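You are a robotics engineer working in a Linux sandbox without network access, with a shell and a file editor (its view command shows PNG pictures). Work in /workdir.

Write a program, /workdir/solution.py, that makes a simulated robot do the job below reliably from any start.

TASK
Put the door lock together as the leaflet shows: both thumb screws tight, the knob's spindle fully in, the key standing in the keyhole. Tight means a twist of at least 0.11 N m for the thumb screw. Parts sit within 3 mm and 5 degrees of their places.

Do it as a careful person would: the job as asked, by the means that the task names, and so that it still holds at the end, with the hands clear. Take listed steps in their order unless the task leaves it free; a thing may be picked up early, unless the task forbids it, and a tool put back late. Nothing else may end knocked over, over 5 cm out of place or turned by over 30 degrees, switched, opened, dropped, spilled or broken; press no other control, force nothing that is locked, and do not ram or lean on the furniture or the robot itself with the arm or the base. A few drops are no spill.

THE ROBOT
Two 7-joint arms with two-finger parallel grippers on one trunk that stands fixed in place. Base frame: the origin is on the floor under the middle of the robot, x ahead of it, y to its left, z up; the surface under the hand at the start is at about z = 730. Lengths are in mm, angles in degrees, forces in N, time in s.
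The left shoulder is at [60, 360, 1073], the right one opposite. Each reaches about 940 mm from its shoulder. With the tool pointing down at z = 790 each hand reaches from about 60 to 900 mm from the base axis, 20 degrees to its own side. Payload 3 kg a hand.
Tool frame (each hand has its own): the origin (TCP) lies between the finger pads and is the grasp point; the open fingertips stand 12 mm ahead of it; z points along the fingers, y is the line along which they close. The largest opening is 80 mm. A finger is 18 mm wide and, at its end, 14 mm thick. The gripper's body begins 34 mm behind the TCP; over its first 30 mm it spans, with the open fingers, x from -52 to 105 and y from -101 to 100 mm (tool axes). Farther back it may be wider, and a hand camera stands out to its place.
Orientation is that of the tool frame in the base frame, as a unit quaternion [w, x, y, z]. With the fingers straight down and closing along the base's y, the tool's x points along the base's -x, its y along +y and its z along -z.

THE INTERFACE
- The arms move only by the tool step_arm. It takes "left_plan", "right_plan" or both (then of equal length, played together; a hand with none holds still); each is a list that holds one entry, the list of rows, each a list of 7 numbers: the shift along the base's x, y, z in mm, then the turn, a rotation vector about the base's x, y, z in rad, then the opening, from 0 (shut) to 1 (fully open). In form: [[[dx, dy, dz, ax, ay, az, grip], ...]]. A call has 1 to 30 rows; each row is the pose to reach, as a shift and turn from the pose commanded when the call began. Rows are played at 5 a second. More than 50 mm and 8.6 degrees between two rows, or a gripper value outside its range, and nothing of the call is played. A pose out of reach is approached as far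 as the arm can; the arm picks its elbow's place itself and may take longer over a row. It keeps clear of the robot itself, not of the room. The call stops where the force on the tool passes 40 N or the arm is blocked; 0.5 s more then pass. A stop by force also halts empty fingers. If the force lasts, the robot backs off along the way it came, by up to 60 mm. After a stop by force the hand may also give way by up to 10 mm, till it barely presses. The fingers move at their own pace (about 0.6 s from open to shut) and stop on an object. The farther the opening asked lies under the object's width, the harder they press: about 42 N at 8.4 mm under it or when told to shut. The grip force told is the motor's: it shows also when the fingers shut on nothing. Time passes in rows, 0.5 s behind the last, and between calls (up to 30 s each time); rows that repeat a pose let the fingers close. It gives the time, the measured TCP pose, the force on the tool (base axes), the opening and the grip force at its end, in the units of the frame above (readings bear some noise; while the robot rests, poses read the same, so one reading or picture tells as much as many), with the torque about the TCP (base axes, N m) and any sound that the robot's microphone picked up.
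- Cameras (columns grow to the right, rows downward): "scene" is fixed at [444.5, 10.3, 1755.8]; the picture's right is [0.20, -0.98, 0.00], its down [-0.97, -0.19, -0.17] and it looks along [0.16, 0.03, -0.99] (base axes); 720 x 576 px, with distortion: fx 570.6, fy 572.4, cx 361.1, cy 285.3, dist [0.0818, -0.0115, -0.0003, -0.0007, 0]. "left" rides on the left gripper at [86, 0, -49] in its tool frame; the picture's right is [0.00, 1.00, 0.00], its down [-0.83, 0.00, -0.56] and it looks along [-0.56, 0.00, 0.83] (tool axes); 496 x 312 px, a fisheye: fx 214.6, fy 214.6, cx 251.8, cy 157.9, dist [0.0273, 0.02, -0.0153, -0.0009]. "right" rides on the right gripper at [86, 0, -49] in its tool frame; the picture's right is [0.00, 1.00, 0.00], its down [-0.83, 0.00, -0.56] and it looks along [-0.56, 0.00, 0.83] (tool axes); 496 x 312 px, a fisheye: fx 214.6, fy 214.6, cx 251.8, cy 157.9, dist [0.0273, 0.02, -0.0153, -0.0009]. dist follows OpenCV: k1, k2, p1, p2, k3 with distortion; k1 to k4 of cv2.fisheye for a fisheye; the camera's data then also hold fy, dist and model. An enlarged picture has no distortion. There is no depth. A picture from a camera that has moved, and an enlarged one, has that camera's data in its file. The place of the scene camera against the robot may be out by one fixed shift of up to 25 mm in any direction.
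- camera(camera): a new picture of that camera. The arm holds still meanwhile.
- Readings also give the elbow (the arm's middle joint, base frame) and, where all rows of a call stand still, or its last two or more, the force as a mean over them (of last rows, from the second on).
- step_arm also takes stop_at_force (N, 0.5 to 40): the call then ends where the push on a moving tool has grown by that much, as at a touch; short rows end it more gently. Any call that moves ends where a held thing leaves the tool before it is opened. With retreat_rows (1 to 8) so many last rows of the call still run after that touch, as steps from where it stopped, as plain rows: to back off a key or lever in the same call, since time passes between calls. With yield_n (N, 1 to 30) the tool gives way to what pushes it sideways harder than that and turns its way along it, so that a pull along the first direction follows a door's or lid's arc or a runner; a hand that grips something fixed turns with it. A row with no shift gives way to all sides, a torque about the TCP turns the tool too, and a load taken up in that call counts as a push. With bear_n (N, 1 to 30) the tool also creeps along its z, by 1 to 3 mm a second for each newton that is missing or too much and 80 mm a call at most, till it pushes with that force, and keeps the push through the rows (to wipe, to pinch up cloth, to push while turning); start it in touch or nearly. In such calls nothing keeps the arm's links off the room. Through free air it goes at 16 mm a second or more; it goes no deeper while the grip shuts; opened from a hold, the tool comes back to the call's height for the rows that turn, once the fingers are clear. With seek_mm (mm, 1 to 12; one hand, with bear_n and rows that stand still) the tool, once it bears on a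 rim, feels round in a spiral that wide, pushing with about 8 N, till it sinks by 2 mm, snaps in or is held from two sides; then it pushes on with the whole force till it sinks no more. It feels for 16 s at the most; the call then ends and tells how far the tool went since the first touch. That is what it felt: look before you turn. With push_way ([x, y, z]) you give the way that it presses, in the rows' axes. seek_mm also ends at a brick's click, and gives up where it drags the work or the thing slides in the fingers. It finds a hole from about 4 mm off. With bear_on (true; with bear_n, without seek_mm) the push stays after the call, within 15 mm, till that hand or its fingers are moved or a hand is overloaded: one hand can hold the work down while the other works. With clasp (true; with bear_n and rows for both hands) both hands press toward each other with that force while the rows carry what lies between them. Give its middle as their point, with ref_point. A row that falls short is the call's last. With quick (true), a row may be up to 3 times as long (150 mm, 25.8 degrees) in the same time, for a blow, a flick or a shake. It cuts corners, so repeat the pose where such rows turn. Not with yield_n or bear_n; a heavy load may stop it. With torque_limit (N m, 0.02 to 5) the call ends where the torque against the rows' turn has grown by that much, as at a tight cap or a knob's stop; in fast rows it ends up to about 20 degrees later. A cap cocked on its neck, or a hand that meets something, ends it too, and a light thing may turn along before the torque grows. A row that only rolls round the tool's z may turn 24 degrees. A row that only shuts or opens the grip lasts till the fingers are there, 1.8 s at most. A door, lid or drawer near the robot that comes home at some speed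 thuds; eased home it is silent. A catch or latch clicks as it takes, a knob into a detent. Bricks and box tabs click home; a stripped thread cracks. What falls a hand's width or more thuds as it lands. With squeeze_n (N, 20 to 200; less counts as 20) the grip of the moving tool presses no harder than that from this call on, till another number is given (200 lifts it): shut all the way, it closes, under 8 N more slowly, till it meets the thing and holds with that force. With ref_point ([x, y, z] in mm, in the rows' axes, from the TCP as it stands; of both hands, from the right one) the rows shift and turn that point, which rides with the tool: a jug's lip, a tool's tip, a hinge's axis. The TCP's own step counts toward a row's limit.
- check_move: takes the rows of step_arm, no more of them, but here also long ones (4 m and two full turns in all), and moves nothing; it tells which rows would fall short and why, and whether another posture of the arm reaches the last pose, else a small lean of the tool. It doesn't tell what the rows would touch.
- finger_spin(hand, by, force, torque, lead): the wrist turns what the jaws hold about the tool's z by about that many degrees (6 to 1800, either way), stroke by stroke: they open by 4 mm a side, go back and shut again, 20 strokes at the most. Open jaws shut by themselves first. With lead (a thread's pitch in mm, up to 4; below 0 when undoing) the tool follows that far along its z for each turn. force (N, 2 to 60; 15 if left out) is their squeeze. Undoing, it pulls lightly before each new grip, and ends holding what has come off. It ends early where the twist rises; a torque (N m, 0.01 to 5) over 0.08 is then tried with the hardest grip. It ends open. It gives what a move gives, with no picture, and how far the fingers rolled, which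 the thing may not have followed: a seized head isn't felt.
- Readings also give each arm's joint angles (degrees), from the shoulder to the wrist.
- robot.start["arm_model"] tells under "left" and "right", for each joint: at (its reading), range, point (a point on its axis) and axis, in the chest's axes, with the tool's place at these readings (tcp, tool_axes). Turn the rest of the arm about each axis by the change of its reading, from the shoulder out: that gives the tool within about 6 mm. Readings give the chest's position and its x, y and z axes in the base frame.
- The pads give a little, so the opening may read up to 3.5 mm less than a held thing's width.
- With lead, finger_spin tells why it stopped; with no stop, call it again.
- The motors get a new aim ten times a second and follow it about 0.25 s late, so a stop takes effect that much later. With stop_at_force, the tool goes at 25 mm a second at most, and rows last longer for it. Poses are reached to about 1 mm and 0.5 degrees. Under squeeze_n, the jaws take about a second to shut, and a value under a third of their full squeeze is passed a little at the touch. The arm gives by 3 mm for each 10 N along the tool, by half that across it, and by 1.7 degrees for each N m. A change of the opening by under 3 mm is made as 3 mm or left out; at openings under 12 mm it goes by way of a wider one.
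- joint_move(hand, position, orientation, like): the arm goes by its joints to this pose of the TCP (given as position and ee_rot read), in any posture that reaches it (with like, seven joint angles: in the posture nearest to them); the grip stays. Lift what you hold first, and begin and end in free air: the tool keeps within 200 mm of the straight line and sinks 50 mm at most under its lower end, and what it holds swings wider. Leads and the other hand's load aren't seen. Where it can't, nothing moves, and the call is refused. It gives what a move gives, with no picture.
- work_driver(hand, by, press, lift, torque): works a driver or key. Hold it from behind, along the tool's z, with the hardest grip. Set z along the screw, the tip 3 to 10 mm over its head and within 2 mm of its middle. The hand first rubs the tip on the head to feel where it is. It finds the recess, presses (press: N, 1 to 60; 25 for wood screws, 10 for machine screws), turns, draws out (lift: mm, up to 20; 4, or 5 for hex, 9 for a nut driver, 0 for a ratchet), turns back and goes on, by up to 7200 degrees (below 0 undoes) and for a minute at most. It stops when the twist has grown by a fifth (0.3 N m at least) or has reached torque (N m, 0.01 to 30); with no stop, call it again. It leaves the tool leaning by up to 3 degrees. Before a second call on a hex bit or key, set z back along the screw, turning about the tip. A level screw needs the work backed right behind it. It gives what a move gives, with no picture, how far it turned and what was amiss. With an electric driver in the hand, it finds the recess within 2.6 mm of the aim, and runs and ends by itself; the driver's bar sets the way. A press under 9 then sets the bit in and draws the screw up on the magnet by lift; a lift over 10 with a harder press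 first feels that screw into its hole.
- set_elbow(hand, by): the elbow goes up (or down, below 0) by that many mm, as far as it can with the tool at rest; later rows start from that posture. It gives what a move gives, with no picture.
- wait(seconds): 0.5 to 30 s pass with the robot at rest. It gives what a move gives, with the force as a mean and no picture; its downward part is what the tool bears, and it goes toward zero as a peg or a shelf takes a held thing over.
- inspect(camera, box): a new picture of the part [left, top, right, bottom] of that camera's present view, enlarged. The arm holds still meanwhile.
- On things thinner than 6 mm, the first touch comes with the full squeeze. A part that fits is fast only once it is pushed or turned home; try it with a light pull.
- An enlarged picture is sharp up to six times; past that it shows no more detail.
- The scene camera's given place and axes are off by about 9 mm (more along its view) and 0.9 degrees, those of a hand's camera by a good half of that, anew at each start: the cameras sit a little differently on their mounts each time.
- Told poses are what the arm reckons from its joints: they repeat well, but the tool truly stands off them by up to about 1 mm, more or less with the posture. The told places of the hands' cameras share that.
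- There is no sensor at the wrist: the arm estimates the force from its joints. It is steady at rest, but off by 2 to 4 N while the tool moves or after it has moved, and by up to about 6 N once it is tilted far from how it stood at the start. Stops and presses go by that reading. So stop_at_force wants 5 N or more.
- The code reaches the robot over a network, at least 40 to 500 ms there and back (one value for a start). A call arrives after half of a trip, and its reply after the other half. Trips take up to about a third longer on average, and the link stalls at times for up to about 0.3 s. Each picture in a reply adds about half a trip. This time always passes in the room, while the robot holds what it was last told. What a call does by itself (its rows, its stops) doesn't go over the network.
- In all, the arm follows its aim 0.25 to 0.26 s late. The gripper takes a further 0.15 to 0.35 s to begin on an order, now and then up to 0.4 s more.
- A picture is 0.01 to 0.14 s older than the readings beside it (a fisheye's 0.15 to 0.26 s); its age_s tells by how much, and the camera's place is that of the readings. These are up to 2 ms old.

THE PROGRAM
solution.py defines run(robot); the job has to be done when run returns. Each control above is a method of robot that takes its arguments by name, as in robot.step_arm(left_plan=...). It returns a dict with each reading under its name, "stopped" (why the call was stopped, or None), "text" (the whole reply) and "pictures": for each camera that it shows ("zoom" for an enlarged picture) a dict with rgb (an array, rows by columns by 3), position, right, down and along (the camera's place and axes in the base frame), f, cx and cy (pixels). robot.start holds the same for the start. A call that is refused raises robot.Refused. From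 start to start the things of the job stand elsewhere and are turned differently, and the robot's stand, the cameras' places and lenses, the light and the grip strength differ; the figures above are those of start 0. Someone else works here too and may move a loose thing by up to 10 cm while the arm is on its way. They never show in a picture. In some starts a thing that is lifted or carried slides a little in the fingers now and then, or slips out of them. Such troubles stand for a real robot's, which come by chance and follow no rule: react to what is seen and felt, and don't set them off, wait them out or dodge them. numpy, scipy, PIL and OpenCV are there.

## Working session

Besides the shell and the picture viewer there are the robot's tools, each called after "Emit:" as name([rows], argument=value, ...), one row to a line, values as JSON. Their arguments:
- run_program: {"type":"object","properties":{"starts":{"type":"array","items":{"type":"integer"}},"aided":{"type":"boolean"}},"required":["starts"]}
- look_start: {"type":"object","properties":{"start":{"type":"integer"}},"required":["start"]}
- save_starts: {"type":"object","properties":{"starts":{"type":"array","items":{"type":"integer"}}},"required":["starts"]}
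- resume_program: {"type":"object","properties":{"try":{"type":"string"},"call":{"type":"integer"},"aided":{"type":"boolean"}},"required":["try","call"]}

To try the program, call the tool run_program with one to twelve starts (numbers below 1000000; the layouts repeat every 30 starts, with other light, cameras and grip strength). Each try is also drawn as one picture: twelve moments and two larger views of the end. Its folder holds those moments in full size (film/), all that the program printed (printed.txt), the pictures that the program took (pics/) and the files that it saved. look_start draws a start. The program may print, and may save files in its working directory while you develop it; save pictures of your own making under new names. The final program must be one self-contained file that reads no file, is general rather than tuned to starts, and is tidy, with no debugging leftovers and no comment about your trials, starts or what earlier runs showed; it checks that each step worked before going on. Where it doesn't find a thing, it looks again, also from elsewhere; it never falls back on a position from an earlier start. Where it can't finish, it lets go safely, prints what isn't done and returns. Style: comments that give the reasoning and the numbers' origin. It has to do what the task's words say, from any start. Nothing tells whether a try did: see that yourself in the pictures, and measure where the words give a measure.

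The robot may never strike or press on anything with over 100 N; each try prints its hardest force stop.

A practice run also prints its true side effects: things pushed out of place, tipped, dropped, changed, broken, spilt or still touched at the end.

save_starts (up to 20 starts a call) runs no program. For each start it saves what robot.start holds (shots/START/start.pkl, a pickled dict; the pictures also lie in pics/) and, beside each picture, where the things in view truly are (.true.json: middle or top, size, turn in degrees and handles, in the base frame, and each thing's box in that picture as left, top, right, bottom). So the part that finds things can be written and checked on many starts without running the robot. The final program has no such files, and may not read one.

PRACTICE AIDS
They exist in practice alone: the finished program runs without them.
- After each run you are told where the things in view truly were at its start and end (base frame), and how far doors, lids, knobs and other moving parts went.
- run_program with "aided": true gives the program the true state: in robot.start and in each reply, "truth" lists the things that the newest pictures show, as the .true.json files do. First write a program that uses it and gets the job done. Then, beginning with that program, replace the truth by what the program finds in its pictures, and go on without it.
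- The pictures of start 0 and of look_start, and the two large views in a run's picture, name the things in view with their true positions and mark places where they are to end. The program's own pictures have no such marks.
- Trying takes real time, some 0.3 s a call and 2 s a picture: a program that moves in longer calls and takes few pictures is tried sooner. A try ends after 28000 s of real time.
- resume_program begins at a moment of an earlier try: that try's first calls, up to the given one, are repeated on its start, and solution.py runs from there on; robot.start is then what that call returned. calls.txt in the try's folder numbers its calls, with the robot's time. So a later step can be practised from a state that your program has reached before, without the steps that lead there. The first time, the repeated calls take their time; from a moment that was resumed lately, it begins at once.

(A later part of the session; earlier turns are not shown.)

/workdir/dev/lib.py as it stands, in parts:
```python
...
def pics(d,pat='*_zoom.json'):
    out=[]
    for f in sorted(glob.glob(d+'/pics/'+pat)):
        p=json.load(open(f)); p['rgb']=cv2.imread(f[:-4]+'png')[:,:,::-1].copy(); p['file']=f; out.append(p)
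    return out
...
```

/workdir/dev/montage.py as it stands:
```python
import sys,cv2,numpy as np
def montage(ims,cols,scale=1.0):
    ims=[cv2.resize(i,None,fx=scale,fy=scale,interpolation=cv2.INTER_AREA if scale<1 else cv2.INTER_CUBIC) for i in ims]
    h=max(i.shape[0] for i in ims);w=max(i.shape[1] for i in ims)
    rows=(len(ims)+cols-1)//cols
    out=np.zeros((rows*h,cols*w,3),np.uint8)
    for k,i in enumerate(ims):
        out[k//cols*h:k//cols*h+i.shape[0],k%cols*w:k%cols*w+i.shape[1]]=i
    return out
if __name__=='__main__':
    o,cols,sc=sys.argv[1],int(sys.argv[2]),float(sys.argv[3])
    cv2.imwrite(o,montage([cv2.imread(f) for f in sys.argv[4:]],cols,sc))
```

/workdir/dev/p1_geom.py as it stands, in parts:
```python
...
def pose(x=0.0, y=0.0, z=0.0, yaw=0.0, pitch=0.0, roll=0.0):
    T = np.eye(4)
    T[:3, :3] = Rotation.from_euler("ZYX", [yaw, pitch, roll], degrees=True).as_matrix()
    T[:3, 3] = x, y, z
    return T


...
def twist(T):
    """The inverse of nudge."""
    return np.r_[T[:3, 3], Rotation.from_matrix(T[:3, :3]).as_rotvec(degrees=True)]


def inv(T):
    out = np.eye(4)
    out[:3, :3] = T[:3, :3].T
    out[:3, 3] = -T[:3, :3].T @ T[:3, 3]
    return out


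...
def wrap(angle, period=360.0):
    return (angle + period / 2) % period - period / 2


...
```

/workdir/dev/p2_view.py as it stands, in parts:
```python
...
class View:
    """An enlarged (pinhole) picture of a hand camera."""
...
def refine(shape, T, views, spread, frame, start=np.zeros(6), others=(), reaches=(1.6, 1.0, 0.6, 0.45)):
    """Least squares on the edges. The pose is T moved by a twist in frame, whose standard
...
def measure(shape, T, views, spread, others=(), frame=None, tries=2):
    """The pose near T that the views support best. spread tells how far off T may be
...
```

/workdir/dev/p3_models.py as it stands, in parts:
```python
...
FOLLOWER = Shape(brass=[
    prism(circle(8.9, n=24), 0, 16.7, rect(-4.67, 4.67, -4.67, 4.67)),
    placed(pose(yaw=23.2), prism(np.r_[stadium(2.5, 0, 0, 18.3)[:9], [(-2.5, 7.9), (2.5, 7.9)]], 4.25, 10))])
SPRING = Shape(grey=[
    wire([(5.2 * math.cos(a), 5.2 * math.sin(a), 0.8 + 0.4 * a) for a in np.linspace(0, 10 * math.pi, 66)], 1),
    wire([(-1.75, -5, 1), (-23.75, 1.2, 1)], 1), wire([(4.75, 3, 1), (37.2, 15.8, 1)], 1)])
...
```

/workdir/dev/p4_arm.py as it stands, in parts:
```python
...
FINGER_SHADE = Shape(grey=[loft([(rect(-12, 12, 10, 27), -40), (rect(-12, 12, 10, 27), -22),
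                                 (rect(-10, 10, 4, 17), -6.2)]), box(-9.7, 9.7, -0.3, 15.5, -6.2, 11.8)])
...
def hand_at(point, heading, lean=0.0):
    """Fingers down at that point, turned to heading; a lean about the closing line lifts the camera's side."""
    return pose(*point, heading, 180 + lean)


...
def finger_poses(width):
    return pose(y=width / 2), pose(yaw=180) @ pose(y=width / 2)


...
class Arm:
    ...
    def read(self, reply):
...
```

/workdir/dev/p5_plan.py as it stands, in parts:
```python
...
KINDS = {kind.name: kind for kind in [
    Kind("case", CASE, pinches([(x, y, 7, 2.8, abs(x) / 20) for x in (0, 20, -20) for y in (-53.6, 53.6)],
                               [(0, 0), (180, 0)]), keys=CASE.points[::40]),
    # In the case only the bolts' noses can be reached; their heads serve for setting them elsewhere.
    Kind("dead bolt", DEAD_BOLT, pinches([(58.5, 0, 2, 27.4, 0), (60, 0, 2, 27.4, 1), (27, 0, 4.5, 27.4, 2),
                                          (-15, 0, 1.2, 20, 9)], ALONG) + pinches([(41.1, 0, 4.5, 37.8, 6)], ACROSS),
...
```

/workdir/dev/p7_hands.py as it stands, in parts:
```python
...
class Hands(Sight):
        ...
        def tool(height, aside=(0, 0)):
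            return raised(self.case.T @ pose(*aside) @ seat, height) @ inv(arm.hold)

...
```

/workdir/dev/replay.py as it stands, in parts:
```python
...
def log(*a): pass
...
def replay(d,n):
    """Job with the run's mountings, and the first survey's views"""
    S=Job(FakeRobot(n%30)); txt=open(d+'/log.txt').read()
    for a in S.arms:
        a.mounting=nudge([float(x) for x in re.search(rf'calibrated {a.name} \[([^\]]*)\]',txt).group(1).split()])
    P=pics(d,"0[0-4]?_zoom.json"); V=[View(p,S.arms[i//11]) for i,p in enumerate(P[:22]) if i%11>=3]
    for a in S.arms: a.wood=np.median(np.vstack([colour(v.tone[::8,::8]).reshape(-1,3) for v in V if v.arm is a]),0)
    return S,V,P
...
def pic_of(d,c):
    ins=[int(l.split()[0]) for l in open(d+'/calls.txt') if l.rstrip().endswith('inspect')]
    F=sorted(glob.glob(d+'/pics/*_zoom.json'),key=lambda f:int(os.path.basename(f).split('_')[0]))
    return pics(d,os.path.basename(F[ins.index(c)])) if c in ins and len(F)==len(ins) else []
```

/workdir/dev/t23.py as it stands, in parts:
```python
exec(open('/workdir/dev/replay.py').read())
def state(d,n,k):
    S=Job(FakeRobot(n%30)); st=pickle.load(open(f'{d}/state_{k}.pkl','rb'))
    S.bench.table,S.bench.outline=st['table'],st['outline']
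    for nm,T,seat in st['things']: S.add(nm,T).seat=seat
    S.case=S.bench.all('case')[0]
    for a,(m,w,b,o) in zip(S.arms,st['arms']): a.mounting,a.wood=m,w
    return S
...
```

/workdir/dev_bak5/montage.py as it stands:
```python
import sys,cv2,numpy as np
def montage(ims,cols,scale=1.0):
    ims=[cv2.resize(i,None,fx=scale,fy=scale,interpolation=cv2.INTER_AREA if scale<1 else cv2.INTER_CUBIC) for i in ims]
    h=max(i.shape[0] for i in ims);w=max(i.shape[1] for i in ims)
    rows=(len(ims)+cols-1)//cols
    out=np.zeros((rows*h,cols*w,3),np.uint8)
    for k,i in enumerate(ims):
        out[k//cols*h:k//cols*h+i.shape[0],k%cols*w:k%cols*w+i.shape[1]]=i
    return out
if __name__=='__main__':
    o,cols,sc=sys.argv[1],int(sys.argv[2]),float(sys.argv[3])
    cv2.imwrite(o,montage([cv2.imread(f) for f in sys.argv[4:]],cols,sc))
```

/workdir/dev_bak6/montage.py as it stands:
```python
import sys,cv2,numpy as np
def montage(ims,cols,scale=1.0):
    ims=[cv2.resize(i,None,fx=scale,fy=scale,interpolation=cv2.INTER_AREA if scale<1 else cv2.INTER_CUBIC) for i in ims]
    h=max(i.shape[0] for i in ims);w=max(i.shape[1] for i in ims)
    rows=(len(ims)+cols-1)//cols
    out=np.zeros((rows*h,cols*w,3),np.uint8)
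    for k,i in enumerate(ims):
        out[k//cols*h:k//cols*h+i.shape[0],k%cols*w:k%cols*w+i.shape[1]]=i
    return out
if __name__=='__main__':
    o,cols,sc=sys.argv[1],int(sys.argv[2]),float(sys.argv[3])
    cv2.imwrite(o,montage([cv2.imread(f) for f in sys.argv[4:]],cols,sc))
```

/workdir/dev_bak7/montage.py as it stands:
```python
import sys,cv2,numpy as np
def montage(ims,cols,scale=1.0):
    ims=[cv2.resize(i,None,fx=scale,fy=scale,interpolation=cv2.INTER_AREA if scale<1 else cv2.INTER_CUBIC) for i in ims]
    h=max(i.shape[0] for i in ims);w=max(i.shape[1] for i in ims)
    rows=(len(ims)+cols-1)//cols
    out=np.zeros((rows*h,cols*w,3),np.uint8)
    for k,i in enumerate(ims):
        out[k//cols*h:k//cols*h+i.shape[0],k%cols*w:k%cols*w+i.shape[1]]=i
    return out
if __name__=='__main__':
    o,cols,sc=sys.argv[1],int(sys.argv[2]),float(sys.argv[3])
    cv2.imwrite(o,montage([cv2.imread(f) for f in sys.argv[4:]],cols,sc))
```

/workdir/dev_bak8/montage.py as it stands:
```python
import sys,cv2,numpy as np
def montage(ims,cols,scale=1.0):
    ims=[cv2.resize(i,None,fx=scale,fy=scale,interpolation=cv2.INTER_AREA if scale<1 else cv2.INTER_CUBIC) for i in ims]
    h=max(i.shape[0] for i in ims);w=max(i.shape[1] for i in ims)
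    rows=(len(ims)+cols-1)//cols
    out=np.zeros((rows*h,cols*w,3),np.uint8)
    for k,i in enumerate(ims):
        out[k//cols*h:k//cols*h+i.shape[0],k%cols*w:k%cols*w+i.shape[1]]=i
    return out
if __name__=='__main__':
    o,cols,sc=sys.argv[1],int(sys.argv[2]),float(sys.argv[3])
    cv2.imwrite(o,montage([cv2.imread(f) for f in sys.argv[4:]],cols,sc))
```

View /workdir/out/m.png

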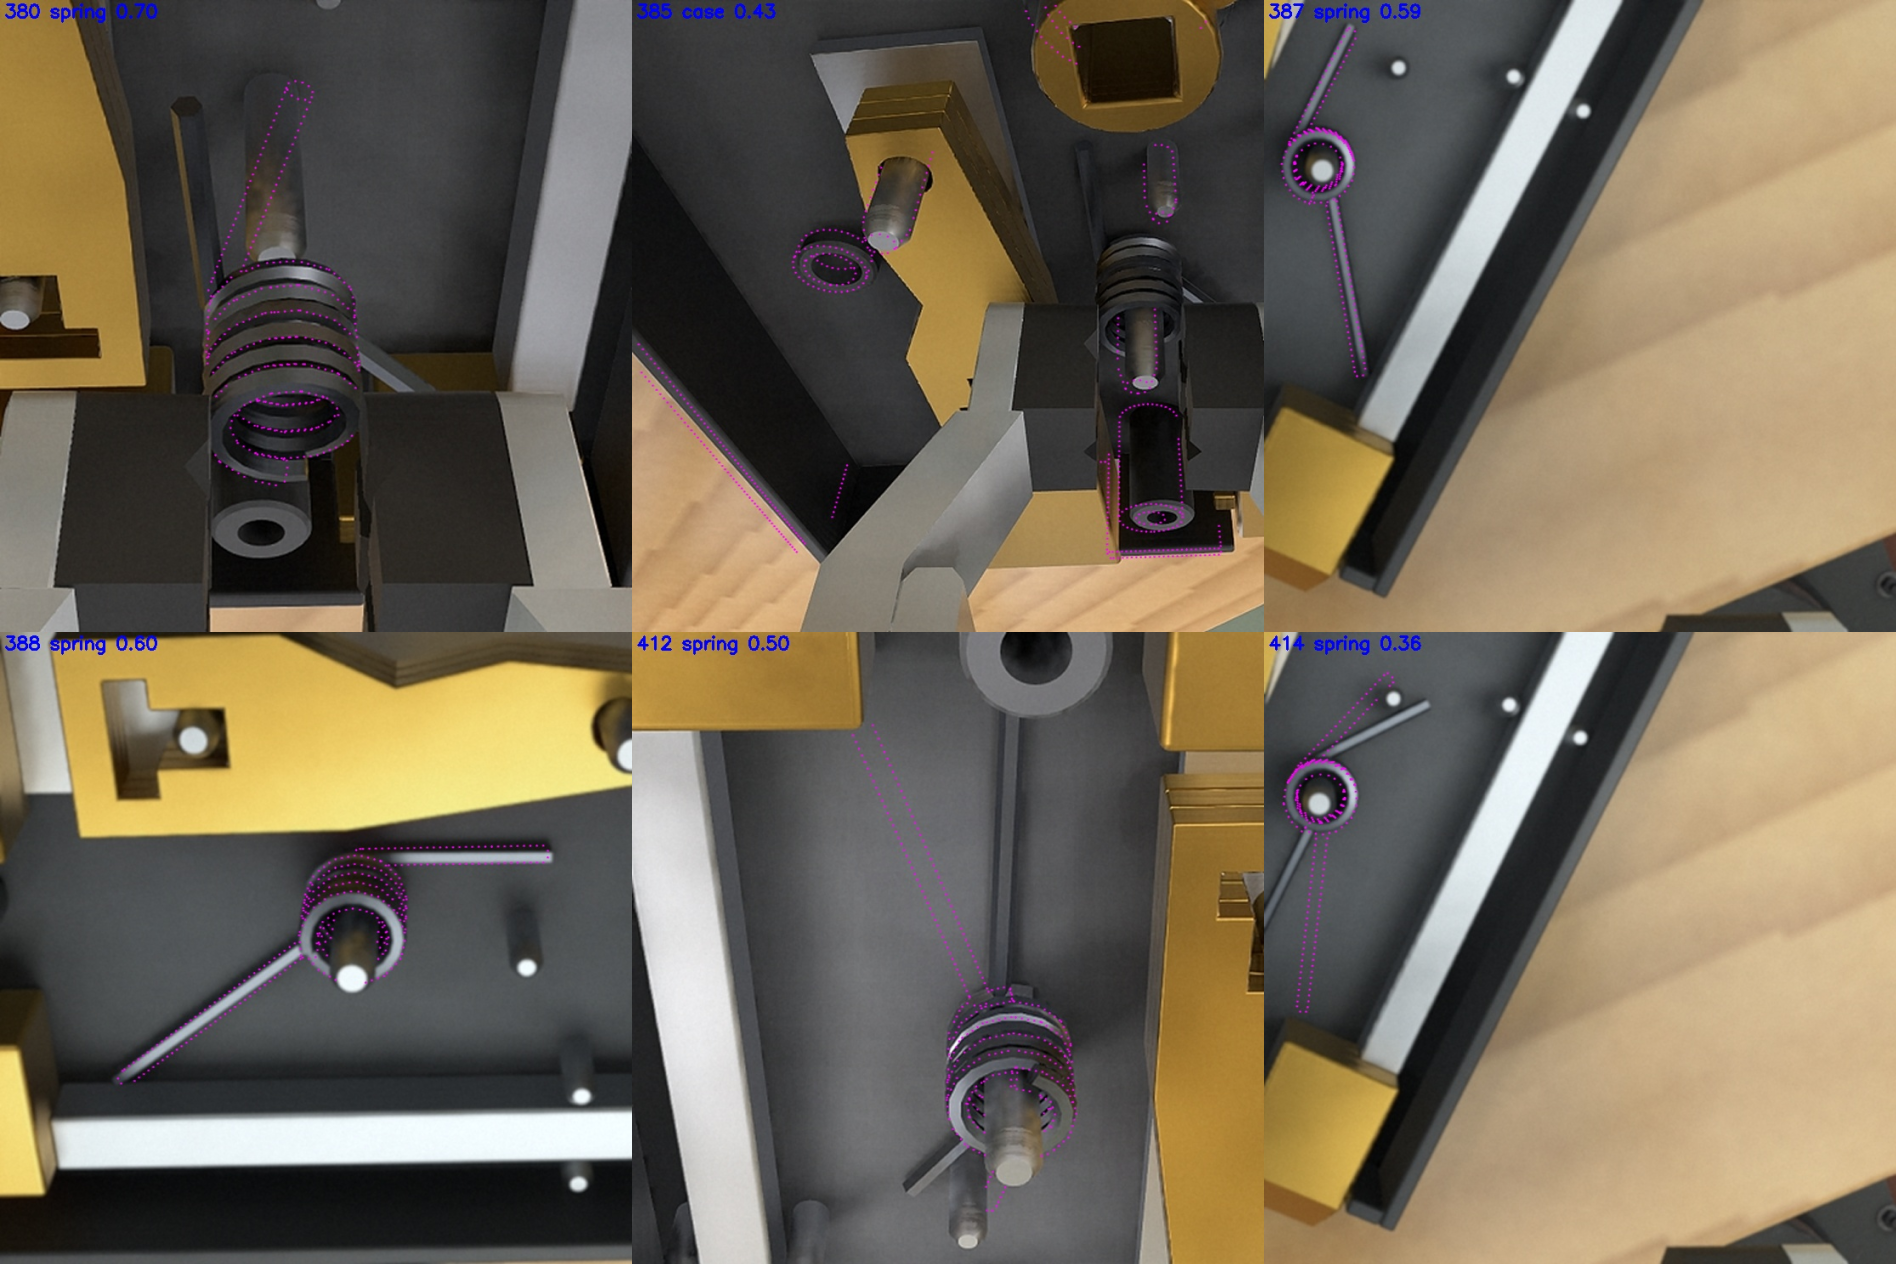

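```bash
cd /workdir; d=runs/034_start140; head -3 $d/calls.txt; wc -l $d/calls.txt; grep -c inspect $d/calls.txt; ls $d/pics | grep -c zoom.json; ls $d/pics | head -4; grep -E 'c(100[0-9]|101[0-9]|102[01])\]' $d/log.txt | cut -c1-150
```

```text
1 2.9 s step_arm
2 5.2 s step_arm
3 7.6 s step_arm
1123 runs/034_start140/calls.txt
619
418
1000_zoom.json
1000_zoom.png
1001_zoom.json
1001_zoom.png
[1828s c1000] == spring right cost 2.1 at [548. -18. 736.] tilt 0 grasp [ 0.  -0.  21.5] [  0.   0.   0. 180.] 21.3 3 wind 26
[1836s c1003]   fit 395 spring  v1 n377 s0.76 d [ 0.9   0.07  0.01 -0.   -0.01  2.51] sd [0.11 0.37 0.72 0.3  0.29 0.36]
[1839s c1005]   fit 396 spring  v2 n745 s0.76 d [ 0.24 -0.18  0.11  0.01  0.    0.22] sd [0.09 0.32 0.45 0.29 0.29 0.29]
[1848s c1010]   fit 397 spring hand v1 n438 s0.88 d [ 0.04  0.07 -0.02 -0.02 -0.22 -0.02] sd [0.35 0.15 0.32 0.53 0.83 0.41]
[1848s c1010]   fit 398 spring hand v1 n435 s0.89 d [ 0.11  0.13  0.04  0.22 -0.89 -0.14] sd [0.89 0.21 0.79 0.92 1.09 0.48]
[1848s c1010] insert spring
[1857s c1013]   fit 399 spring hand v1 n462 s0.58 d [ 0.02 -0.11  0.01  0.11  0.26 -0.74] sd [0.38 0.18 0.33 0.56 0.89 0.71]
[1857s c1013]   fit 400 spring hand v1 n484 s0.61 d [ 0.04 -0.08 -0.15  0.25  2.59 -4.24] sd [1.35 0.25 1.15 1.17 1.5  1.03]
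[1857s c1013]   fit 401 spring hand v1 n474 s0.60 d [ 0.02  0.03  0.01 -0.03 -0.07  0.09] sd [0.38 0.18 0.32 0.56 0.9  0.73]
[1857s c1013]   held [12.67 12.19 43.66  0.1  -0.27  1.04] None
[1857s c1015]   fit 402 case  v2 n1334 s0.79 d [ 1.99  1.8   0.13 -0.04 -0.02  1.59] sd [0.11 0.09 0.15 0.11 0.12 0.08]
[1861s c1017]   fit 403 spring hand v1 n461 s0.57 d [-0.02  0.03 -0.07 -0.01 -0.14 -0.04] sd [0.38 0.18 0.32 0.56 0.87 0.74]
[1861s c1017]   fit 404 spring hand v1 n459 s0.58 d [ 0.69  0.05 -0.66  0.34 -0.49 -7.48] sd [1.23 0.24 1.05 1.18 1.76 1.09]
[1861s c1017]   fit 405 spring hand v1 n462 s0.58 d [-0.01  0.1  -0.04 -0.03 -0.17 -0.06] sd [0.38 0.19 0.32 0.56 0.93 0.74]
[1861s c1017]   held [11.69 12.37 28.    0.07 -0.19 -0.01] None
[1861s c1019]   fit 406 case  v2 n1085 s0.81 d [-0.12 -0.19 -0.13 -0.02 -0.   -0.01] sd [0.1  0.09 0.11 0.08 0.09 0.09]
[1867s c1021]   fit 407 spring hand v1 n357 s0.57 d [ 0.03  0.05  0.01 -0.02  0.02  0.03] sd [0.38 0.16 0.33 0.55 1.05 0.93]
[1867s c1021]   fit 408 spring hand v1 n292 s0.58 d [-0.3   0.91  0.45 -1.33 -1.49  8.56] sd [1.64 0.24 1.4  1.18 2.39 1.35]
[1867s c1021]   fit 409 spring hand v1 n379 s0.50 d [ 0.07  0.01  0.07 -0.04  0.06  0.35] sd [0.39 0.18 0.34 0.56 1.11 0.85]
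[1867s c1021]   held [12.15 12.19  5.52  0.04 -0.22 -0.04] None
```

```bash
cd /workdir; d=runs/034_start140; grep -E 'c(106[0-9]|107[0-9]|108[0-9])\]' $d/log.txt | cut -c1-150;  python3 dev/montage.py out/m.png 4 0.65 $d/fits/{372,373,397,399,402,426,427,430}.jpg
```

```text
[1941s c1060] == spring right cost 1.1 at [608. -48. 736.] tilt 0 grasp [-0. -0. 23.] [ 0. -0.  0. 15.] 21.3 1.5 wind 4
[1943s c1062]   fit 423 spring  v1 n429 s0.48 d [-0.14 -0.31 -0.    0.   -0.   -1.08] sd [0.4  0.32 0.73 0.3  0.3  1.97]
[1946s c1064]   fit 424 spring  v2 n902 s0.50 d [-0.04  0.17  0.11  0.   -0.   -0.1 ] sd [0.33 0.19 0.49 0.3  0.3  1.02]
[1955s c1069]   fit 425 spring hand v1 n475 s0.59 d [-0.29  0.22 -0.38 -0.09 -0.34  0.01] sd [0.38 0.17 0.33 0.56 1.01 1.  ]
[1955s c1069]   fit 426 spring hand v1 n446 s0.60 d [-2.73  0.37 -0.83 -0.35 12.56 -1.39] sd [1.5  0.28 1.24 1.22 1.69 1.86]
[1955s c1069]   fit 427 spring hand v1 n476 s0.57 d [-0.04  0.03 -0.04 -0.02  0.03  0.06] sd [0.39 0.21 0.33 0.57 0.91 1.04]
[1955s c1069] insert spring
[1960s c1071]   fit 428 spring hand v1 n468 s0.60 d [-0.    0.   -0.01 -0.   -0.08 -0.05] sd [0.38 0.17 0.33 0.56 1.01 0.97]
[1960s c1071]   fit 429 spring hand v1 n433 s0.64 d [ 0.03 -0.03  0.02  0.12 -1.69 -4.32] sd [1.28 0.24 1.08 1.16 1.84 1.6 ]
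[1960s c1071]   fit 430 spring hand v1 n431 s0.64 d [ 0.01 -0.02  0.    0.01  0.   -0.04] sd [0.38 0.16 0.33 0.56 1.   1.01]
[1960s c1071]   held [12.52 11.3  43.46 -0.32  0.12  0.06] None
[1960s c1075]   fit 431 case  v4 n1662 s0.85 d [ 0.07  0.6  -0.33 -0.06 -0.02  0.28] sd [0.06 0.06 0.09 0.09 0.13 0.06]
[1965s c1077]   fit 432 spring hand v1 n466 s0.61 d [-0.02  0.06 -0.05 -0.03 -0.13 -0.23] sd [0.38 0.17 0.33 0.56 1.02 0.92]
[1965s c1077]   fit 433 spring hand v1 n440 s0.63 d [-2.11  0.17 -0.62  0.02 12.6  -1.54] sd [1.52 0.27 1.27 1.26 1.95 1.83]
[1965s c1077]   fit 434 spring hand v1 n460 s0.61 d [-0.1   0.04 -0.12 -0.02  0.08 -0.03] sd [0.39 0.2  0.33 0.57 0.82 0.86]
[1965s c1077]   held [11.78 12.9  28.39  0.24  0.05  0.01] None
[1965s c1081]   fit 435 case  v4 n1553 s0.84 d [-0.12 -0.12 -0.08 -0.02 -0.01  0.01] sd [0.06 0.06 0.08 0.07 0.09 0.06]
[1972s c1083]   fit 436 spring hand v1 n403 s0.61 d [ 0.   -0.09  0.02  0.02 -0.03  0.69] sd [0.38 0.16 0.33 0.55 1.01 0.76]
[1972s c1083]   fit 437 spring hand v1 n298 s0.64 d [-2.35 -0.07  0.34 -0.1   8.55  3.96] sd [1.36 0.26 1.2  1.26 2.94 1.94]
[1972s c1083]   fit 438 spring hand v1 n377 s0.58 d [ 0.13 -0.09  0.18  0.03  0.02 -0.01] sd [0.39 0.19 0.33 0.56 1.05 0.95]
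[1972s c1083]   held [11.81 11.91  4.74  0.2  -0.   -0.7 ] None
[1972s c1087]   fit 439 case  v4 n1434 s0.84 d [-0.04  0.04  0.2   0.    0.    0.  ] sd [0.06 0.06 0.06 0.06 0.08 0.06]
```

View /workdir/out/m.png

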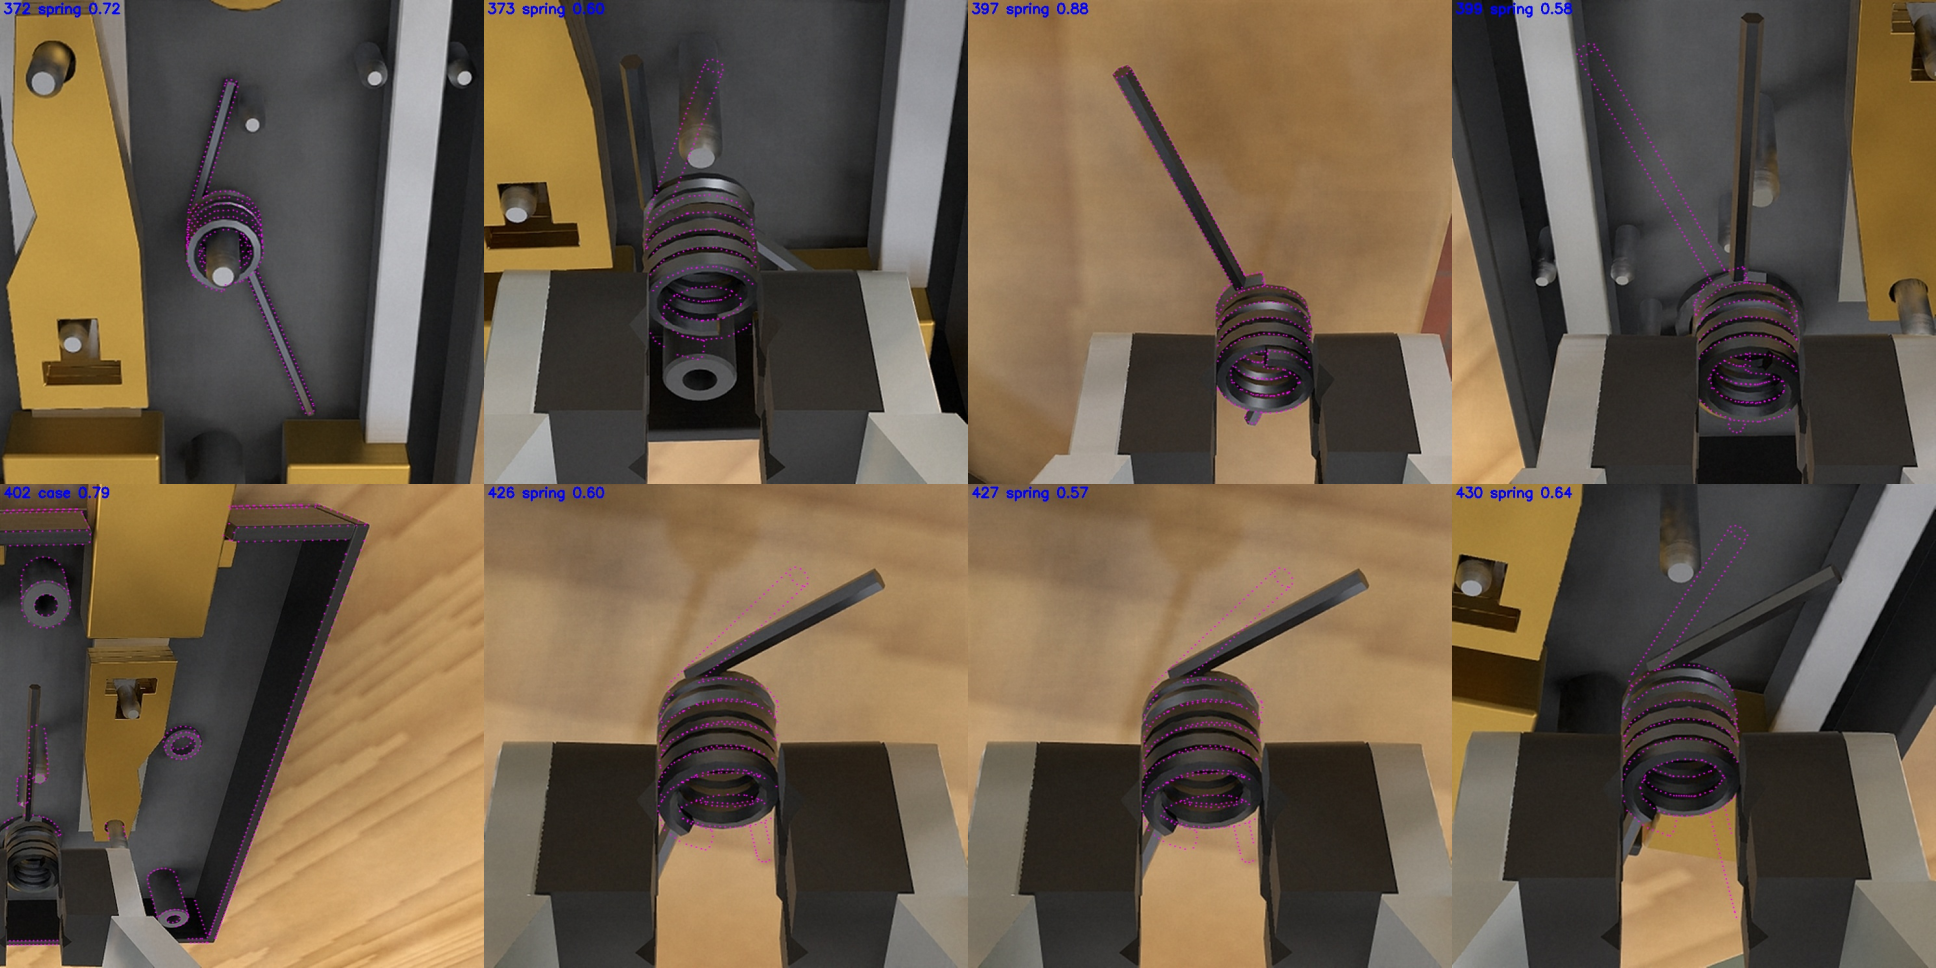

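```bash
cd /workdir; python3 - <<'EOF'
def sub(f,a,b):
    s=open(f).read(); assert s.count(a)==1,(f,a,s.count(a)); open(f,'w').write(s.replace(a,b))
sub('dev/replay.py',"    return pics(d,os.path.basename(F[ins.index(c)])) if c in ins and len(F)==len(ins) else []","    return pics(d,os.path.basename(F[ins.index(c)-len(ins)])) if c in ins else []")
EOF
cat > dev/t28.py <<'EOF'
exec(open('/workdir/dev/t23.py').read().split("if __name__")[0])
def scan(shape,T,views,others=()):
    spread = np.array([0.3, 0.3, 0.3, 0.3, 0.3, 4]); out=[]
    for yaw in range(-180,180,8):
        f=refine(shape, T @ pose(yaw=yaw), views, spread, T, others=others); out.append((wrap(twist(inv(T)@f.T)[5]),f.support,f.count))
    return np.array(out)
def show(tag,shape,T,views,others=()):
    t0=time.time(); R=scan(shape,T,views,others); line=f'{tag} {time.time()-t0:.1f}s'
    for nm,sc in (('sup',R[:,1]),('ev',(R[:,1]-.25)*np.sqrt(R[:,2])),('sum',(R[:,1]-.4)*R[:,2])):
        k=sc.argmax(); far=np.abs(wrap(R[:,0]-R[k,0]))>8; j=np.where(far,sc,-9).argmax()
        line+=f' | {nm} {R[k,0]:6.1f} s{R[k,1]:.2f} next {R[j,0]:5.0f} x{sc[j]/sc[k]:.2f}'
    print(line,flush=True)
def held(d,n,name,step,S=None):
    S=S or state(d,n,step); txt=open(d+'/log.txt').read(); sh=KINDS[name].shape
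    for m in re.finditer(rf'== {name} (\w+).*grasp \[([^\]]*)\] \[([^\]]*)\]((?:.|\n)*?)(?===|\Z)',txt):
        arm=S.arms[m.group(1)=='right']; a=list(map(float,m.group(3).split()))
        if abs(a[0])+abs(a[1])>1: continue
        g=hand_at(list(map(float,m.group(2).split())),a[-1])
        for c in list(dict.fromkeys(re.findall(rf'c(\d+)\]   fit \d+ {name} hand',m.group(4))))[:4]:
            v=View(pic_of(d,int(c))[0],arm); v.blockers=[(FINGER_SHADE,v.tool@T) for T in finger_poses(KINDS[name].grasps[0].width-1.2)]
            h=measure(sh,v.tool@inv(g),[v],(1,0.7,1,0.6,2,1.5),frame=v.tool@pose(z=6),tries=3)
            yield c,a[-1],h.T,v
if __name__=='__main__':
  if sys.argv[1]=='a':
    d='/workdir/runs/034_start140'; S=state('/workdir/runs/033_start140',140,6)
    for c,hd,T,v in held(d,140,'spring',6,S):
        if int(c)>700: show(f'c{c} h{hd:4.0f}',SPRING,T,[v])
  else:
    for n in (131,132,133,134,137,138,141):
        for c,hd,T,v in held(f'/workdir/runs/033_start{n}',n,'follower',5): show(f'{n} c{c} h{hd:4.0f}',FOLLOWER,T,[v])
EOF
export OMP_NUM_THREADS=1; python3 dev/t28.py a > out/a.txt 2>&1 & python3 dev/t28.py b > out/b.txt 2>&1; wait; cat out/a.txt out/b.txt
```

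```text
c712 h 180 0.8s | sup    3.9 s0.66 next   -20 x0.93 | ev    3.9 s0.66 next   -20 x0.88 | sum    3.9 s0.66 next   -20 x0.81
c715 h 180 0.6s | sup   -3.9 s0.64 next   -20 x0.86 | ev    3.8 s0.64 next   -12 x0.82 | sum    3.8 s0.64 next   -12 x0.70
c729 h  30 0.9s | sup    4.8 s0.83 next    20 x0.78 | ev    4.8 s0.83 next    -3 x0.66 | sum    4.8 s0.83 next    -3 x0.55
c732 h  30 0.9s | sup    4.7 s0.79 next    28 x0.85 | ev    4.7 s0.79 next    28 x0.74 | sum    4.7 s0.79 next   -13 x0.63
c738 h  30 0.9s | sup    5.1 s0.79 next    20 x0.87 | ev    5.1 s0.79 next    20 x0.76 | sum    5.1 s0.79 next    20 x0.65
c744 h  30 0.8s | sup   11.5 s0.62 next    20 x0.94 | ev   11.5 s0.62 next    -4 x0.88 | sum   11.5 s0.62 next    -4 x0.80
c778 h  90 0.6s | sup   84.1 s0.70 next    92 x0.95 | ev   84.1 s0.70 next    92 x0.92 | sum   84.1 s0.70 next    92 x0.88
c781 h  90 0.6s | sup  100.1 s0.58 next    84 x1.00 | ev  107.9 s0.58 next    92 x0.97 | sum  107.9 s0.58 next    92 x0.94
c794 h  30 0.9s | sup    4.2 s0.70 next    20 x0.93 | ev    4.2 s0.70 next    20 x0.84 | sum    4.2 s0.70 next    20 x0.75
c797 h  30 0.9s | sup   11.6 s0.71 next    20 x0.97 | ev   11.6 s0.71 next    20 x0.92 | sum   11.6 s0.71 next    20 x0.87
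c803 h  30 0.8s | sup   12.1 s0.74 next    28 x0.94 | ev   12.1 s0.74 next    28 x0.87 | sum   12.1 s0.74 next    28 x0.80
c809 h  30 0.8s | sup    4.4 s0.64 next    20 x0.95 | ev    4.4 s0.64 next    20 x0.87 | sum    4.4 s0.64 next    20 x0.77
c843 h 165 0.8s | sup  107.7 s0.66 next    92 x1.00 | ev  156.4 s0.65 next     5 x0.99 | sum    4.6 s0.59 next   156 x0.97
c845 h 165 0.7s | sup    4.2 s0.69 next   -12 x0.95 | ev    4.2 s0.69 next   -12 x0.91 | sum    4.2 s0.69 next   -12 x0.87
c851 h 165 0.8s | sup    4.8 s0.65 next   108 x1.00 | ev    4.8 s0.65 next   108 x0.83 | sum    4.8 s0.65 next   108 x0.70
c857 h 165 0.7s | sup    4.0 s0.62 next   100 x0.98 | ev    4.0 s0.62 next   100 x0.80 | sum    4.0 s0.62 next   100 x0.66
c886 h   0 0.8s | sup    4.0 s0.72 next    28 x0.97 | ev    4.0 s0.72 next    28 x0.98 | sum    4.0 s0.72 next    28 x0.99
c888 h   0 0.8s | sup    3.8 s0.75 next    20 x0.89 | ev    3.8 s0.75 next    20 x0.84 | sum    3.8 s0.75 next    20 x0.77
c901 h   0 0.8s | sup   -3.8 s0.74 next    12 x0.94 | ev   -3.8 s0.74 next    12 x0.93 | sum   -3.8 s0.74 next    12 x0.90
c903 h   0 0.7s | sup    3.8 s0.77 next    28 x0.94 | ev    3.8 s0.77 next    28 x0.95 | sum    3.8 s0.77 next    28 x0.94
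c909 h   0 0.8s | sup    3.7 s0.76 next    28 x0.94 | ev    3.7 s0.76 next    28 x0.94 | sum    3.7 s0.76 next    28 x0.93
c915 h   0 0.8s | sup    3.6 s0.69 next    12 x0.95 | ev    3.6 s0.69 next    12 x0.92 | sum    3.6 s0.69 next    12 x0.88
c950 h   0 0.8s | sup   20.5 s0.77 next    11 x0.87 | ev   20.5 s0.77 next    36 x0.81 | sum   20.5 s0.77 next    36 x0.76
c952 h   0 0.8s | sup   20.4 s0.76 next     4 x0.88 | ev   20.4 s0.76 next    44 x0.80 | sum   20.4 s0.76 next    60 x0.75
c958 h   0 0.7s | sup   20.4 s0.73 next    36 x0.84 | ev   20.4 s0.73 next    44 x0.81 | sum   20.4 s0.73 next    44 x0.75
c965 h   0 0.8s | sup   21.2 s0.64 next    -4 x0.92 | ev   21.2 s0.64 next   -12 x0.87 | sum   21.2 s0.64 next   -12 x0.79
c994 h  75 0.7s | sup    4.4 s0.67 next    19 x0.96 | ev    4.4 s0.67 next    19 x0.94 | sum    4.4 s0.67 next    19 x0.92
c996 h  75 0.7s | sup    2.5 s0.74 next    12 x0.83 | ev    2.5 s0.74 next    12 x0.75 | sum    2.5 s0.74 next    12 x0.64
c1010 h 180 0.6s | sup    3.9 s0.64 next   -12 x0.89 | ev    3.9 s0.64 next   -12 x0.81 | sum   -3.8 s0.64 next   -12 x0.69
c1013 h 180 0.7s | sup  -27.7 s0.69 next    44 x0.88 | ev  -27.7 s0.69 next   -36 x0.81 | sum  -27.7 s0.69 next   -36 x0.71
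c1017 h 180 0.7s | sup  -20.0 s0.71 next   -36 x0.88 | ev  -20.0 s0.71 next   -36 x0.83 | sum  -20.0 s0.71 next   -36 x0.75
c1021 h 180 0.7s | sup  -20.1 s0.62 next    -4 x0.85 | ev  -20.1 s0.62 next    -4 x0.76 | sum  -20.1 s0.62 next    -4 x0.60
c1054 h   0 0.7s | sup   36.1 s0.68 next    12 x0.95 | ev   36.1 s0.68 next   -21 x0.91 | sum   36.1 s0.68 next   -21 x0.86
c1056 h   0 0.8s | sup  -20.7 s0.65 next     4 x0.99 | ev  -20.7 s0.65 next    -4 x0.92 | sum  -20.7 s0.65 next    -4 x0.85
c1069 h  15 0.8s | sup  -21.7 s0.76 next    12 x0.86 | ev  -21.7 s0.76 next    12 x0.78 | sum  -21.7 s0.76 next    12 x0.68
c1071 h  15 0.7s | sup  -20.4 s0.75 next   -36 x0.92 | ev  -20.4 s0.75 next   -36 x0.85 | sum  -20.4 s0.75 next   -36 x0.78
c1077 h  15 0.8s | sup  -28.1 s0.74 next    20 x0.94 | ev  -20.9 s0.73 next    20 x0.90 | sum  -20.9 s0.73 next    20 x0.83
c1083 h  15 0.8s | sup  -21.0 s0.68 next    12 x0.91 | ev  -21.0 s0.68 next   -12 x0.89 | sum  -21.0 s0.68 next   -12 x0.85
131 c296 h   0 0.3s | sup   -1.3 s0.86 next  -179 x0.99 | ev   -1.3 s0.86 next  -179 x0.93 | sum    1.6 s0.83 next  -179 x0.86
131 c298 h   0 0.3s | sup   -1.6 s0.86 next   179 x1.00 | ev    1.6 s0.84 next   179 x0.91 | sum    1.6 s0.84 next   179 x0.83
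131 c302 h   0 0.3s | sup   -1.7 s0.85 next  -179 x0.98 | ev    1.3 s0.84 next  -179 x0.89 | sum    1.3 s0.84 next  -179 x0.80
131 c307 h   0 0.3s | sup  179.8 s0.75 next    -2 x0.99 | ev    2.3 s0.73 next   180 x0.93 | sum    2.3 s0.73 next   180 x0.84
132 c304 h  90 0.3s | sup  -84.8 s0.90 next     4 x1.00 | ev  -91.4 s0.89 next     4 x0.97 | sum  -91.4 s0.89 next    -3 x0.95
132 c306 h  90 0.3s | sup  -85.1 s0.89 next     4 x1.00 | ev  -91.5 s0.88 next    -2 x0.98 | sum  -91.5 s0.88 next    -2 x0.96
132 c310 h  90 0.3s | sup    3.9 s0.88 next   -92 x1.00 | ev  -91.6 s0.87 next     4 x0.98 | sum  -91.6 s0.87 next    -2 x0.96
132 c315 h  90 0.3s | sup   -2.1 s0.79 next   -91 x1.00 | ev  -91.5 s0.78 next    -2 x0.99 | sum  -91.5 s0.78 next    -2 x0.98
133 c359 h   0 0.3s | sup    1.5 s0.88 next   -85 x0.99 | ev    1.5 s0.88 next  -179 x0.88 | sum    1.5 s0.88 next   -91 x0.79
133 c361 h   0 0.3s | sup    1.8 s0.85 next   -84 x0.99 | ev    1.8 s0.85 next   -92 x0.89 | sum    1.8 s0.85 next   -92 x0.81
133 c365 h   0 0.3s | sup -179.9 s0.84 next     2 x1.00 | ev    2.1 s0.83 next   -91 x0.90 | sum    2.1 s0.83 next   -91 x0.82
133 c369 h   0 0.3s | sup   -2.2 s0.71 next   -91 x0.99 | ev    2.5 s0.71 next   -91 x0.90 | sum    2.5 s0.71 next   -91 x0.82
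134 c292 h  30 0.3s | sup   -2.8 s0.89 next   -91 x1.00 | ev    0.7 s0.88 next   -91 x0.98 | sum    0.7 s0.88 next   -91 x0.95
134 c294 h  30 0.3s | sup   -3.1 s0.87 next   -92 x1.00 | ev   -3.1 s0.87 next   -92 x0.99 | sum   -3.1 s0.87 next   -92 x0.97
134 c300 h  30 0.3s | sup   -3.1 s0.88 next   -92 x1.00 | ev   -3.1 s0.88 next   -92 x0.98 | sum   -3.1 s0.88 next   -92 x0.96
134 c308 h  30 0.3s | sup   -3.3 s0.75 next   -93 x1.00 | ev    0.6 s0.74 next   -93 x0.97 | sum    0.6 s0.74 next   -93 x0.93
137 c331 h   0 0.3s | sup  179.3 s0.85 next     1 x1.00 | ev    1.3 s0.85 next   179 x0.90 | sum    1.3 s0.85 next   179 x0.80
137 c334 h   0 0.3s | sup   -1.4 s0.87 next   180 x1.00 | ev   -1.4 s0.87 next   180 x0.92 | sum    1.7 s0.84 next   180 x0.84
137 c338 h   0 0.4s | sup   -1.3 s0.86 next   180 x1.00 | ev    1.6 s0.84 next   180 x0.92 | sum    1.6 s0.84 next   180 x0.84
137 c342 h   0 0.4s | sup   -1.4 s0.77 next   179 x0.98 | ev   -1.4 s0.77 next   179 x0.90 | sum    2.1 s0.75 next   179 x0.82
138 c504 h   0 0.3s | sup -178.7 s0.86 next    -2 x1.00 | ev    1.2 s0.84 next  -179 x0.91 | sum    1.2 s0.84 next  -179 x0.81
138 c506 h   0 0.3s | sup -178.9 s0.87 next    -2 x0.98 | ev    1.3 s0.85 next  -179 x0.92 | sum    1.3 s0.85 next  -179 x0.82
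138 c510 h   0 0.3s | sup -179.1 s0.86 next    -2 x0.99 | ev    0.9 s0.85 next  -179 x0.90 | sum    0.9 s0.85 next  -179 x0.80
138 c515 h   0 0.3s | sup   -2.4 s0.80 next   -85 x0.96 | ev   -2.4 s0.80 next  -180 x0.87 | sum   -2.4 s0.80 next  -180 x0.78
141 c345 h  30 0.3s | sup   -2.8 s0.87 next   -92 x0.98 | ev   -2.8 s0.87 next   -92 x0.97 | sum    1.3 s0.84 next   -92 x0.95
141 c347 h  30 0.3s | sup   -2.1 s0.88 next   -91 x1.00 | ev    1.5 s0.87 next   -91 x0.98 | sum    1.5 s0.87 next   -91 x0.95
141 c353 h  30 0.3s | sup   -2.2 s0.88 next   -91 x0.98 | ev    1.1 s0.87 next   -91 x0.96 | sum    1.1 s0.87 next   -91 x0.93
141 c359 h  30 0.3s | sup   -1.7 s0.76 next   -91 x0.98 | ev   -1.7 s0.76 next   -91 x0.97 | sum   -1.7 s0.76 next   -91 x0.95
```

```bash
cd /workdir; python3 - <<'EOF'
s=open('/workdir/dev/t28.py').read()
a=s.index('def show'); b=s.index('def held')
s=s[:a]+'''def show(tag,shape,T,views,others=()):
    t0=time.time(); f0=measure(shape,T,views,(0.5,0.4,0.5,0.6,1.2,1.2),others,T,1); line=f'{tag} s{f0.support:.2f}'
    for sp,tr in (((0.3,0.3,0.3,0.4,0.4,18),4),((0.6,0.4,0.5,0.6,2,15),5)):
        f=measure(shape,T,views,sp,others,T,tr); g=measure(shape,f.T,views,(0.5,0.4,0.5,0.6,1.2,1.2),others,f.T,1)
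        line+=f' | {twist(inv(T)@f.T)[5]:6.1f} s{f.support:.2f} -> {twist(inv(T)@g.T)[5]:6.1f} s{g.support:.2f}'
    print(line,f'{time.time()-t0:.1f}s',flush=True)
'''+s[b:]
open('/workdir/dev/t28.py','w').write(s)
EOF
export OMP_NUM_THREADS=1; python3 dev/t28.py a > out/a.txt 2>&1 & python3 dev/t28.py b > out/b.txt 2>&1; wait; cat out/a.txt; awk 'NR%2==0' out/b.txt
```

```text
c712 h 180 s0.85 |   -0.1 s0.86 ->   -0.1 s0.86 |   -0.2 s0.86 ->   -0.1 s0.86 0.2s
c715 h 180 s0.87 |   -0.3 s0.87 ->   -0.3 s0.87 |   -0.3 s0.87 ->   -0.4 s0.87 0.2s
c729 h  30 s0.67 |    4.8 s0.83 ->    4.8 s0.83 |    4.8 s0.83 ->    4.8 s0.84 0.2s
c732 h  30 s0.61 |    5.1 s0.80 ->    5.2 s0.78 |    5.2 s0.79 ->    5.2 s0.79 0.2s
c738 h  30 s0.65 |    5.2 s0.78 ->    5.5 s0.77 |    5.5 s0.73 ->    5.5 s0.77 0.2s
c744 h  30 s0.57 |    6.2 s0.67 ->    6.2 s0.64 |    6.1 s0.61 ->    6.0 s0.64 0.2s
c778 h  90 s0.71 |   -0.2 s0.71 ->   -0.2 s0.72 |   -0.2 s0.71 ->   -0.3 s0.72 0.2s
c781 h  90 s0.57 |   -7.0 s0.73 ->   -6.9 s0.74 |   -7.2 s0.75 ->   -7.2 s0.75 0.2s
c794 h  30 s0.64 |    7.0 s0.84 ->    7.0 s0.84 |    7.0 s0.84 ->    7.0 s0.84 0.2s
c797 h  30 s0.63 |    7.2 s0.80 ->    7.7 s0.79 |    7.7 s0.81 ->    7.7 s0.79 0.2s
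c803 h  30 s0.62 |    8.4 s0.79 ->    8.8 s0.76 |    8.9 s0.78 ->    8.9 s0.77 0.2s
c809 h  30 s0.54 |    6.9 s0.70 ->    7.3 s0.71 |    7.4 s0.71 ->    7.3 s0.71 0.2s
c843 h 165 s0.56 |    7.6 s0.72 ->    7.7 s0.71 |    8.0 s0.73 ->    8.2 s0.73 0.2s
c845 h 165 s0.61 |    4.6 s0.69 ->    4.6 s0.68 |    4.7 s0.68 ->    4.7 s0.69 0.2s
c851 h 165 s0.58 |    7.3 s0.73 ->    7.4 s0.74 |    7.4 s0.74 ->    7.6 s0.74 0.2s
c857 h 165 s0.61 |    6.3 s0.68 ->    6.5 s0.71 |    6.8 s0.70 ->    6.9 s0.72 0.2s
c886 h   0 s0.76 |   -0.2 s0.77 ->   -0.2 s0.76 |   -0.6 s0.80 ->   -0.5 s0.78 0.2s
c888 h   0 s0.88 |   -0.1 s0.88 ->   -0.1 s0.88 |   -0.2 s0.87 ->   -0.1 s0.88 0.2s
c901 h   0 s0.87 |   -0.1 s0.87 ->   -0.1 s0.87 |   -0.1 s0.87 ->   -0.1 s0.87 0.2s
c903 h   0 s0.83 |   -0.3 s0.83 ->   -0.4 s0.84 |   -0.2 s0.81 ->   -0.2 s0.80 0.2s
c909 h   0 s0.77 |   -0.2 s0.78 ->   -0.2 s0.80 |   -0.1 s0.78 ->   -0.1 s0.78 0.2s
c915 h   0 s0.74 |   -0.2 s0.74 ->   -0.2 s0.74 |   -0.2 s0.75 ->   -0.2 s0.75 0.2s
c950 h   0 s0.66 |   20.3 s0.78 ->   20.4 s0.77 |   20.3 s0.77 ->   20.3 s0.78 0.2s
c952 h   0 s0.68 |   20.1 s0.76 ->   20.2 s0.76 |   20.0 s0.75 ->   20.1 s0.77 0.2s
c958 h   0 s0.61 |   20.3 s0.72 ->   20.4 s0.77 |   20.4 s0.74 ->   20.5 s0.78 0.2s
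c965 h   0 s0.56 |   22.5 s0.66 ->   22.6 s0.67 |   22.2 s0.67 ->   22.3 s0.67 0.2s
c994 h  75 s0.75 |    1.2 s0.75 ->    1.2 s0.74 |    1.2 s0.75 ->    1.3 s0.76 0.2s
c996 h  75 s0.75 |    1.8 s0.75 ->    1.8 s0.76 |    2.1 s0.76 ->    2.0 s0.76 0.2s
c1010 h 180 s0.88 |    0.0 s0.88 ->    0.0 s0.88 |    0.0 s0.88 ->    0.0 s0.89 0.2s
c1013 h 180 s0.59 |  -23.9 s0.79 ->  -24.1 s0.77 |  -23.9 s0.79 ->  -24.2 s0.78 0.2s
c1017 h 180 s0.59 |  -23.0 s0.80 ->  -23.1 s0.81 |  -23.0 s0.82 ->  -23.0 s0.81 0.2s
c1021 h 180 s0.53 |  -22.8 s0.65 ->  -22.6 s0.65 |  -22.2 s0.65 ->  -22.2 s0.66 0.2s
c1054 h   0 s0.65 |  -23.0 s0.68 ->  -24.5 s0.82 |  -23.8 s0.78 ->  -24.7 s0.84 0.2s
c1056 h   0 s0.64 |  -24.3 s0.84 ->  -24.5 s0.87 |  -24.5 s0.86 ->  -24.6 s0.87 0.2s
c1069 h  15 s0.53 |  -22.5 s0.81 ->  -22.8 s0.85 |  -23.0 s0.85 ->  -23.0 s0.85 0.2s
c1071 h  15 s0.60 |  -20.4 s0.76 ->  -21.2 s0.78 |  -21.2 s0.75 ->  -22.1 s0.81 0.2s
c1077 h  15 s0.61 |  -22.1 s0.74 ->  -22.7 s0.82 |  -21.4 s0.73 ->  -22.4 s0.81 0.2s
c1083 h  15 s0.60 |  -21.6 s0.70 ->  -21.7 s0.72 |  -21.3 s0.67 ->  -21.5 s0.71 0.2s
131 c298 h   0 s0.88 |   -0.3 s0.88 ->   -0.2 s0.88 |    0.1 s0.87 ->    0.1 s0.88 0.1s
131 c307 h   0 s0.77 |    0.1 s0.77 ->    0.1 s0.77 |    0.0 s0.77 ->    0.1 s0.77 0.1s
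132 c306 h  90 s0.87 |    3.3 s0.88 ->    3.4 s0.89 |    3.1 s0.89 ->    3.1 s0.89 0.1s
132 c315 h  90 s0.79 |   -0.6 s0.78 ->   -0.5 s0.79 |    0.7 s0.78 ->    0.7 s0.78 0.1s
133 c361 h   0 s0.86 |    0.7 s0.86 ->    0.8 s0.86 |    1.0 s0.86 ->    1.1 s0.87 0.1s
133 c369 h   0 s0.72 |    0.4 s0.72 ->    0.5 s0.72 |    0.2 s0.73 ->    0.4 s0.71 0.1s
134 c294 h  30 s0.88 |   -1.0 s0.87 ->   -1.0 s0.87 |   -1.0 s0.87 ->   -1.0 s0.87 0.1s
134 c308 h  30 s0.75 |   -0.5 s0.75 ->   -0.5 s0.75 |    0.3 s0.75 ->    0.3 s0.74 0.1s
137 c334 h   0 s0.88 |   -0.0 s0.88 ->   -0.0 s0.88 |    0.0 s0.88 ->    0.0 s0.88 0.1s
137 c342 h   0 s0.79 |   -0.1 s0.79 ->   -0.1 s0.79 |   -0.1 s0.79 ->   -0.1 s0.79 0.1s
138 c506 h   0 s0.88 |   -0.9 s0.88 ->   -0.9 s0.89 |   -1.0 s0.89 ->   -1.0 s0.89 0.1s
138 c515 h   0 s0.79 |   -1.3 s0.80 ->   -1.3 s0.81 |   -1.6 s0.81 ->   -1.6 s0.82 0.1s
141 c347 h  30 s0.88 |    0.3 s0.88 ->    0.3 s0.88 |    0.5 s0.88 ->    0.5 s0.89 0.1s
141 c359 h  30 s0.77 |    0.1 s0.77 ->    0.1 s0.77 |    0.1 s0.77 ->    0.1 s0.77 0.1s
```

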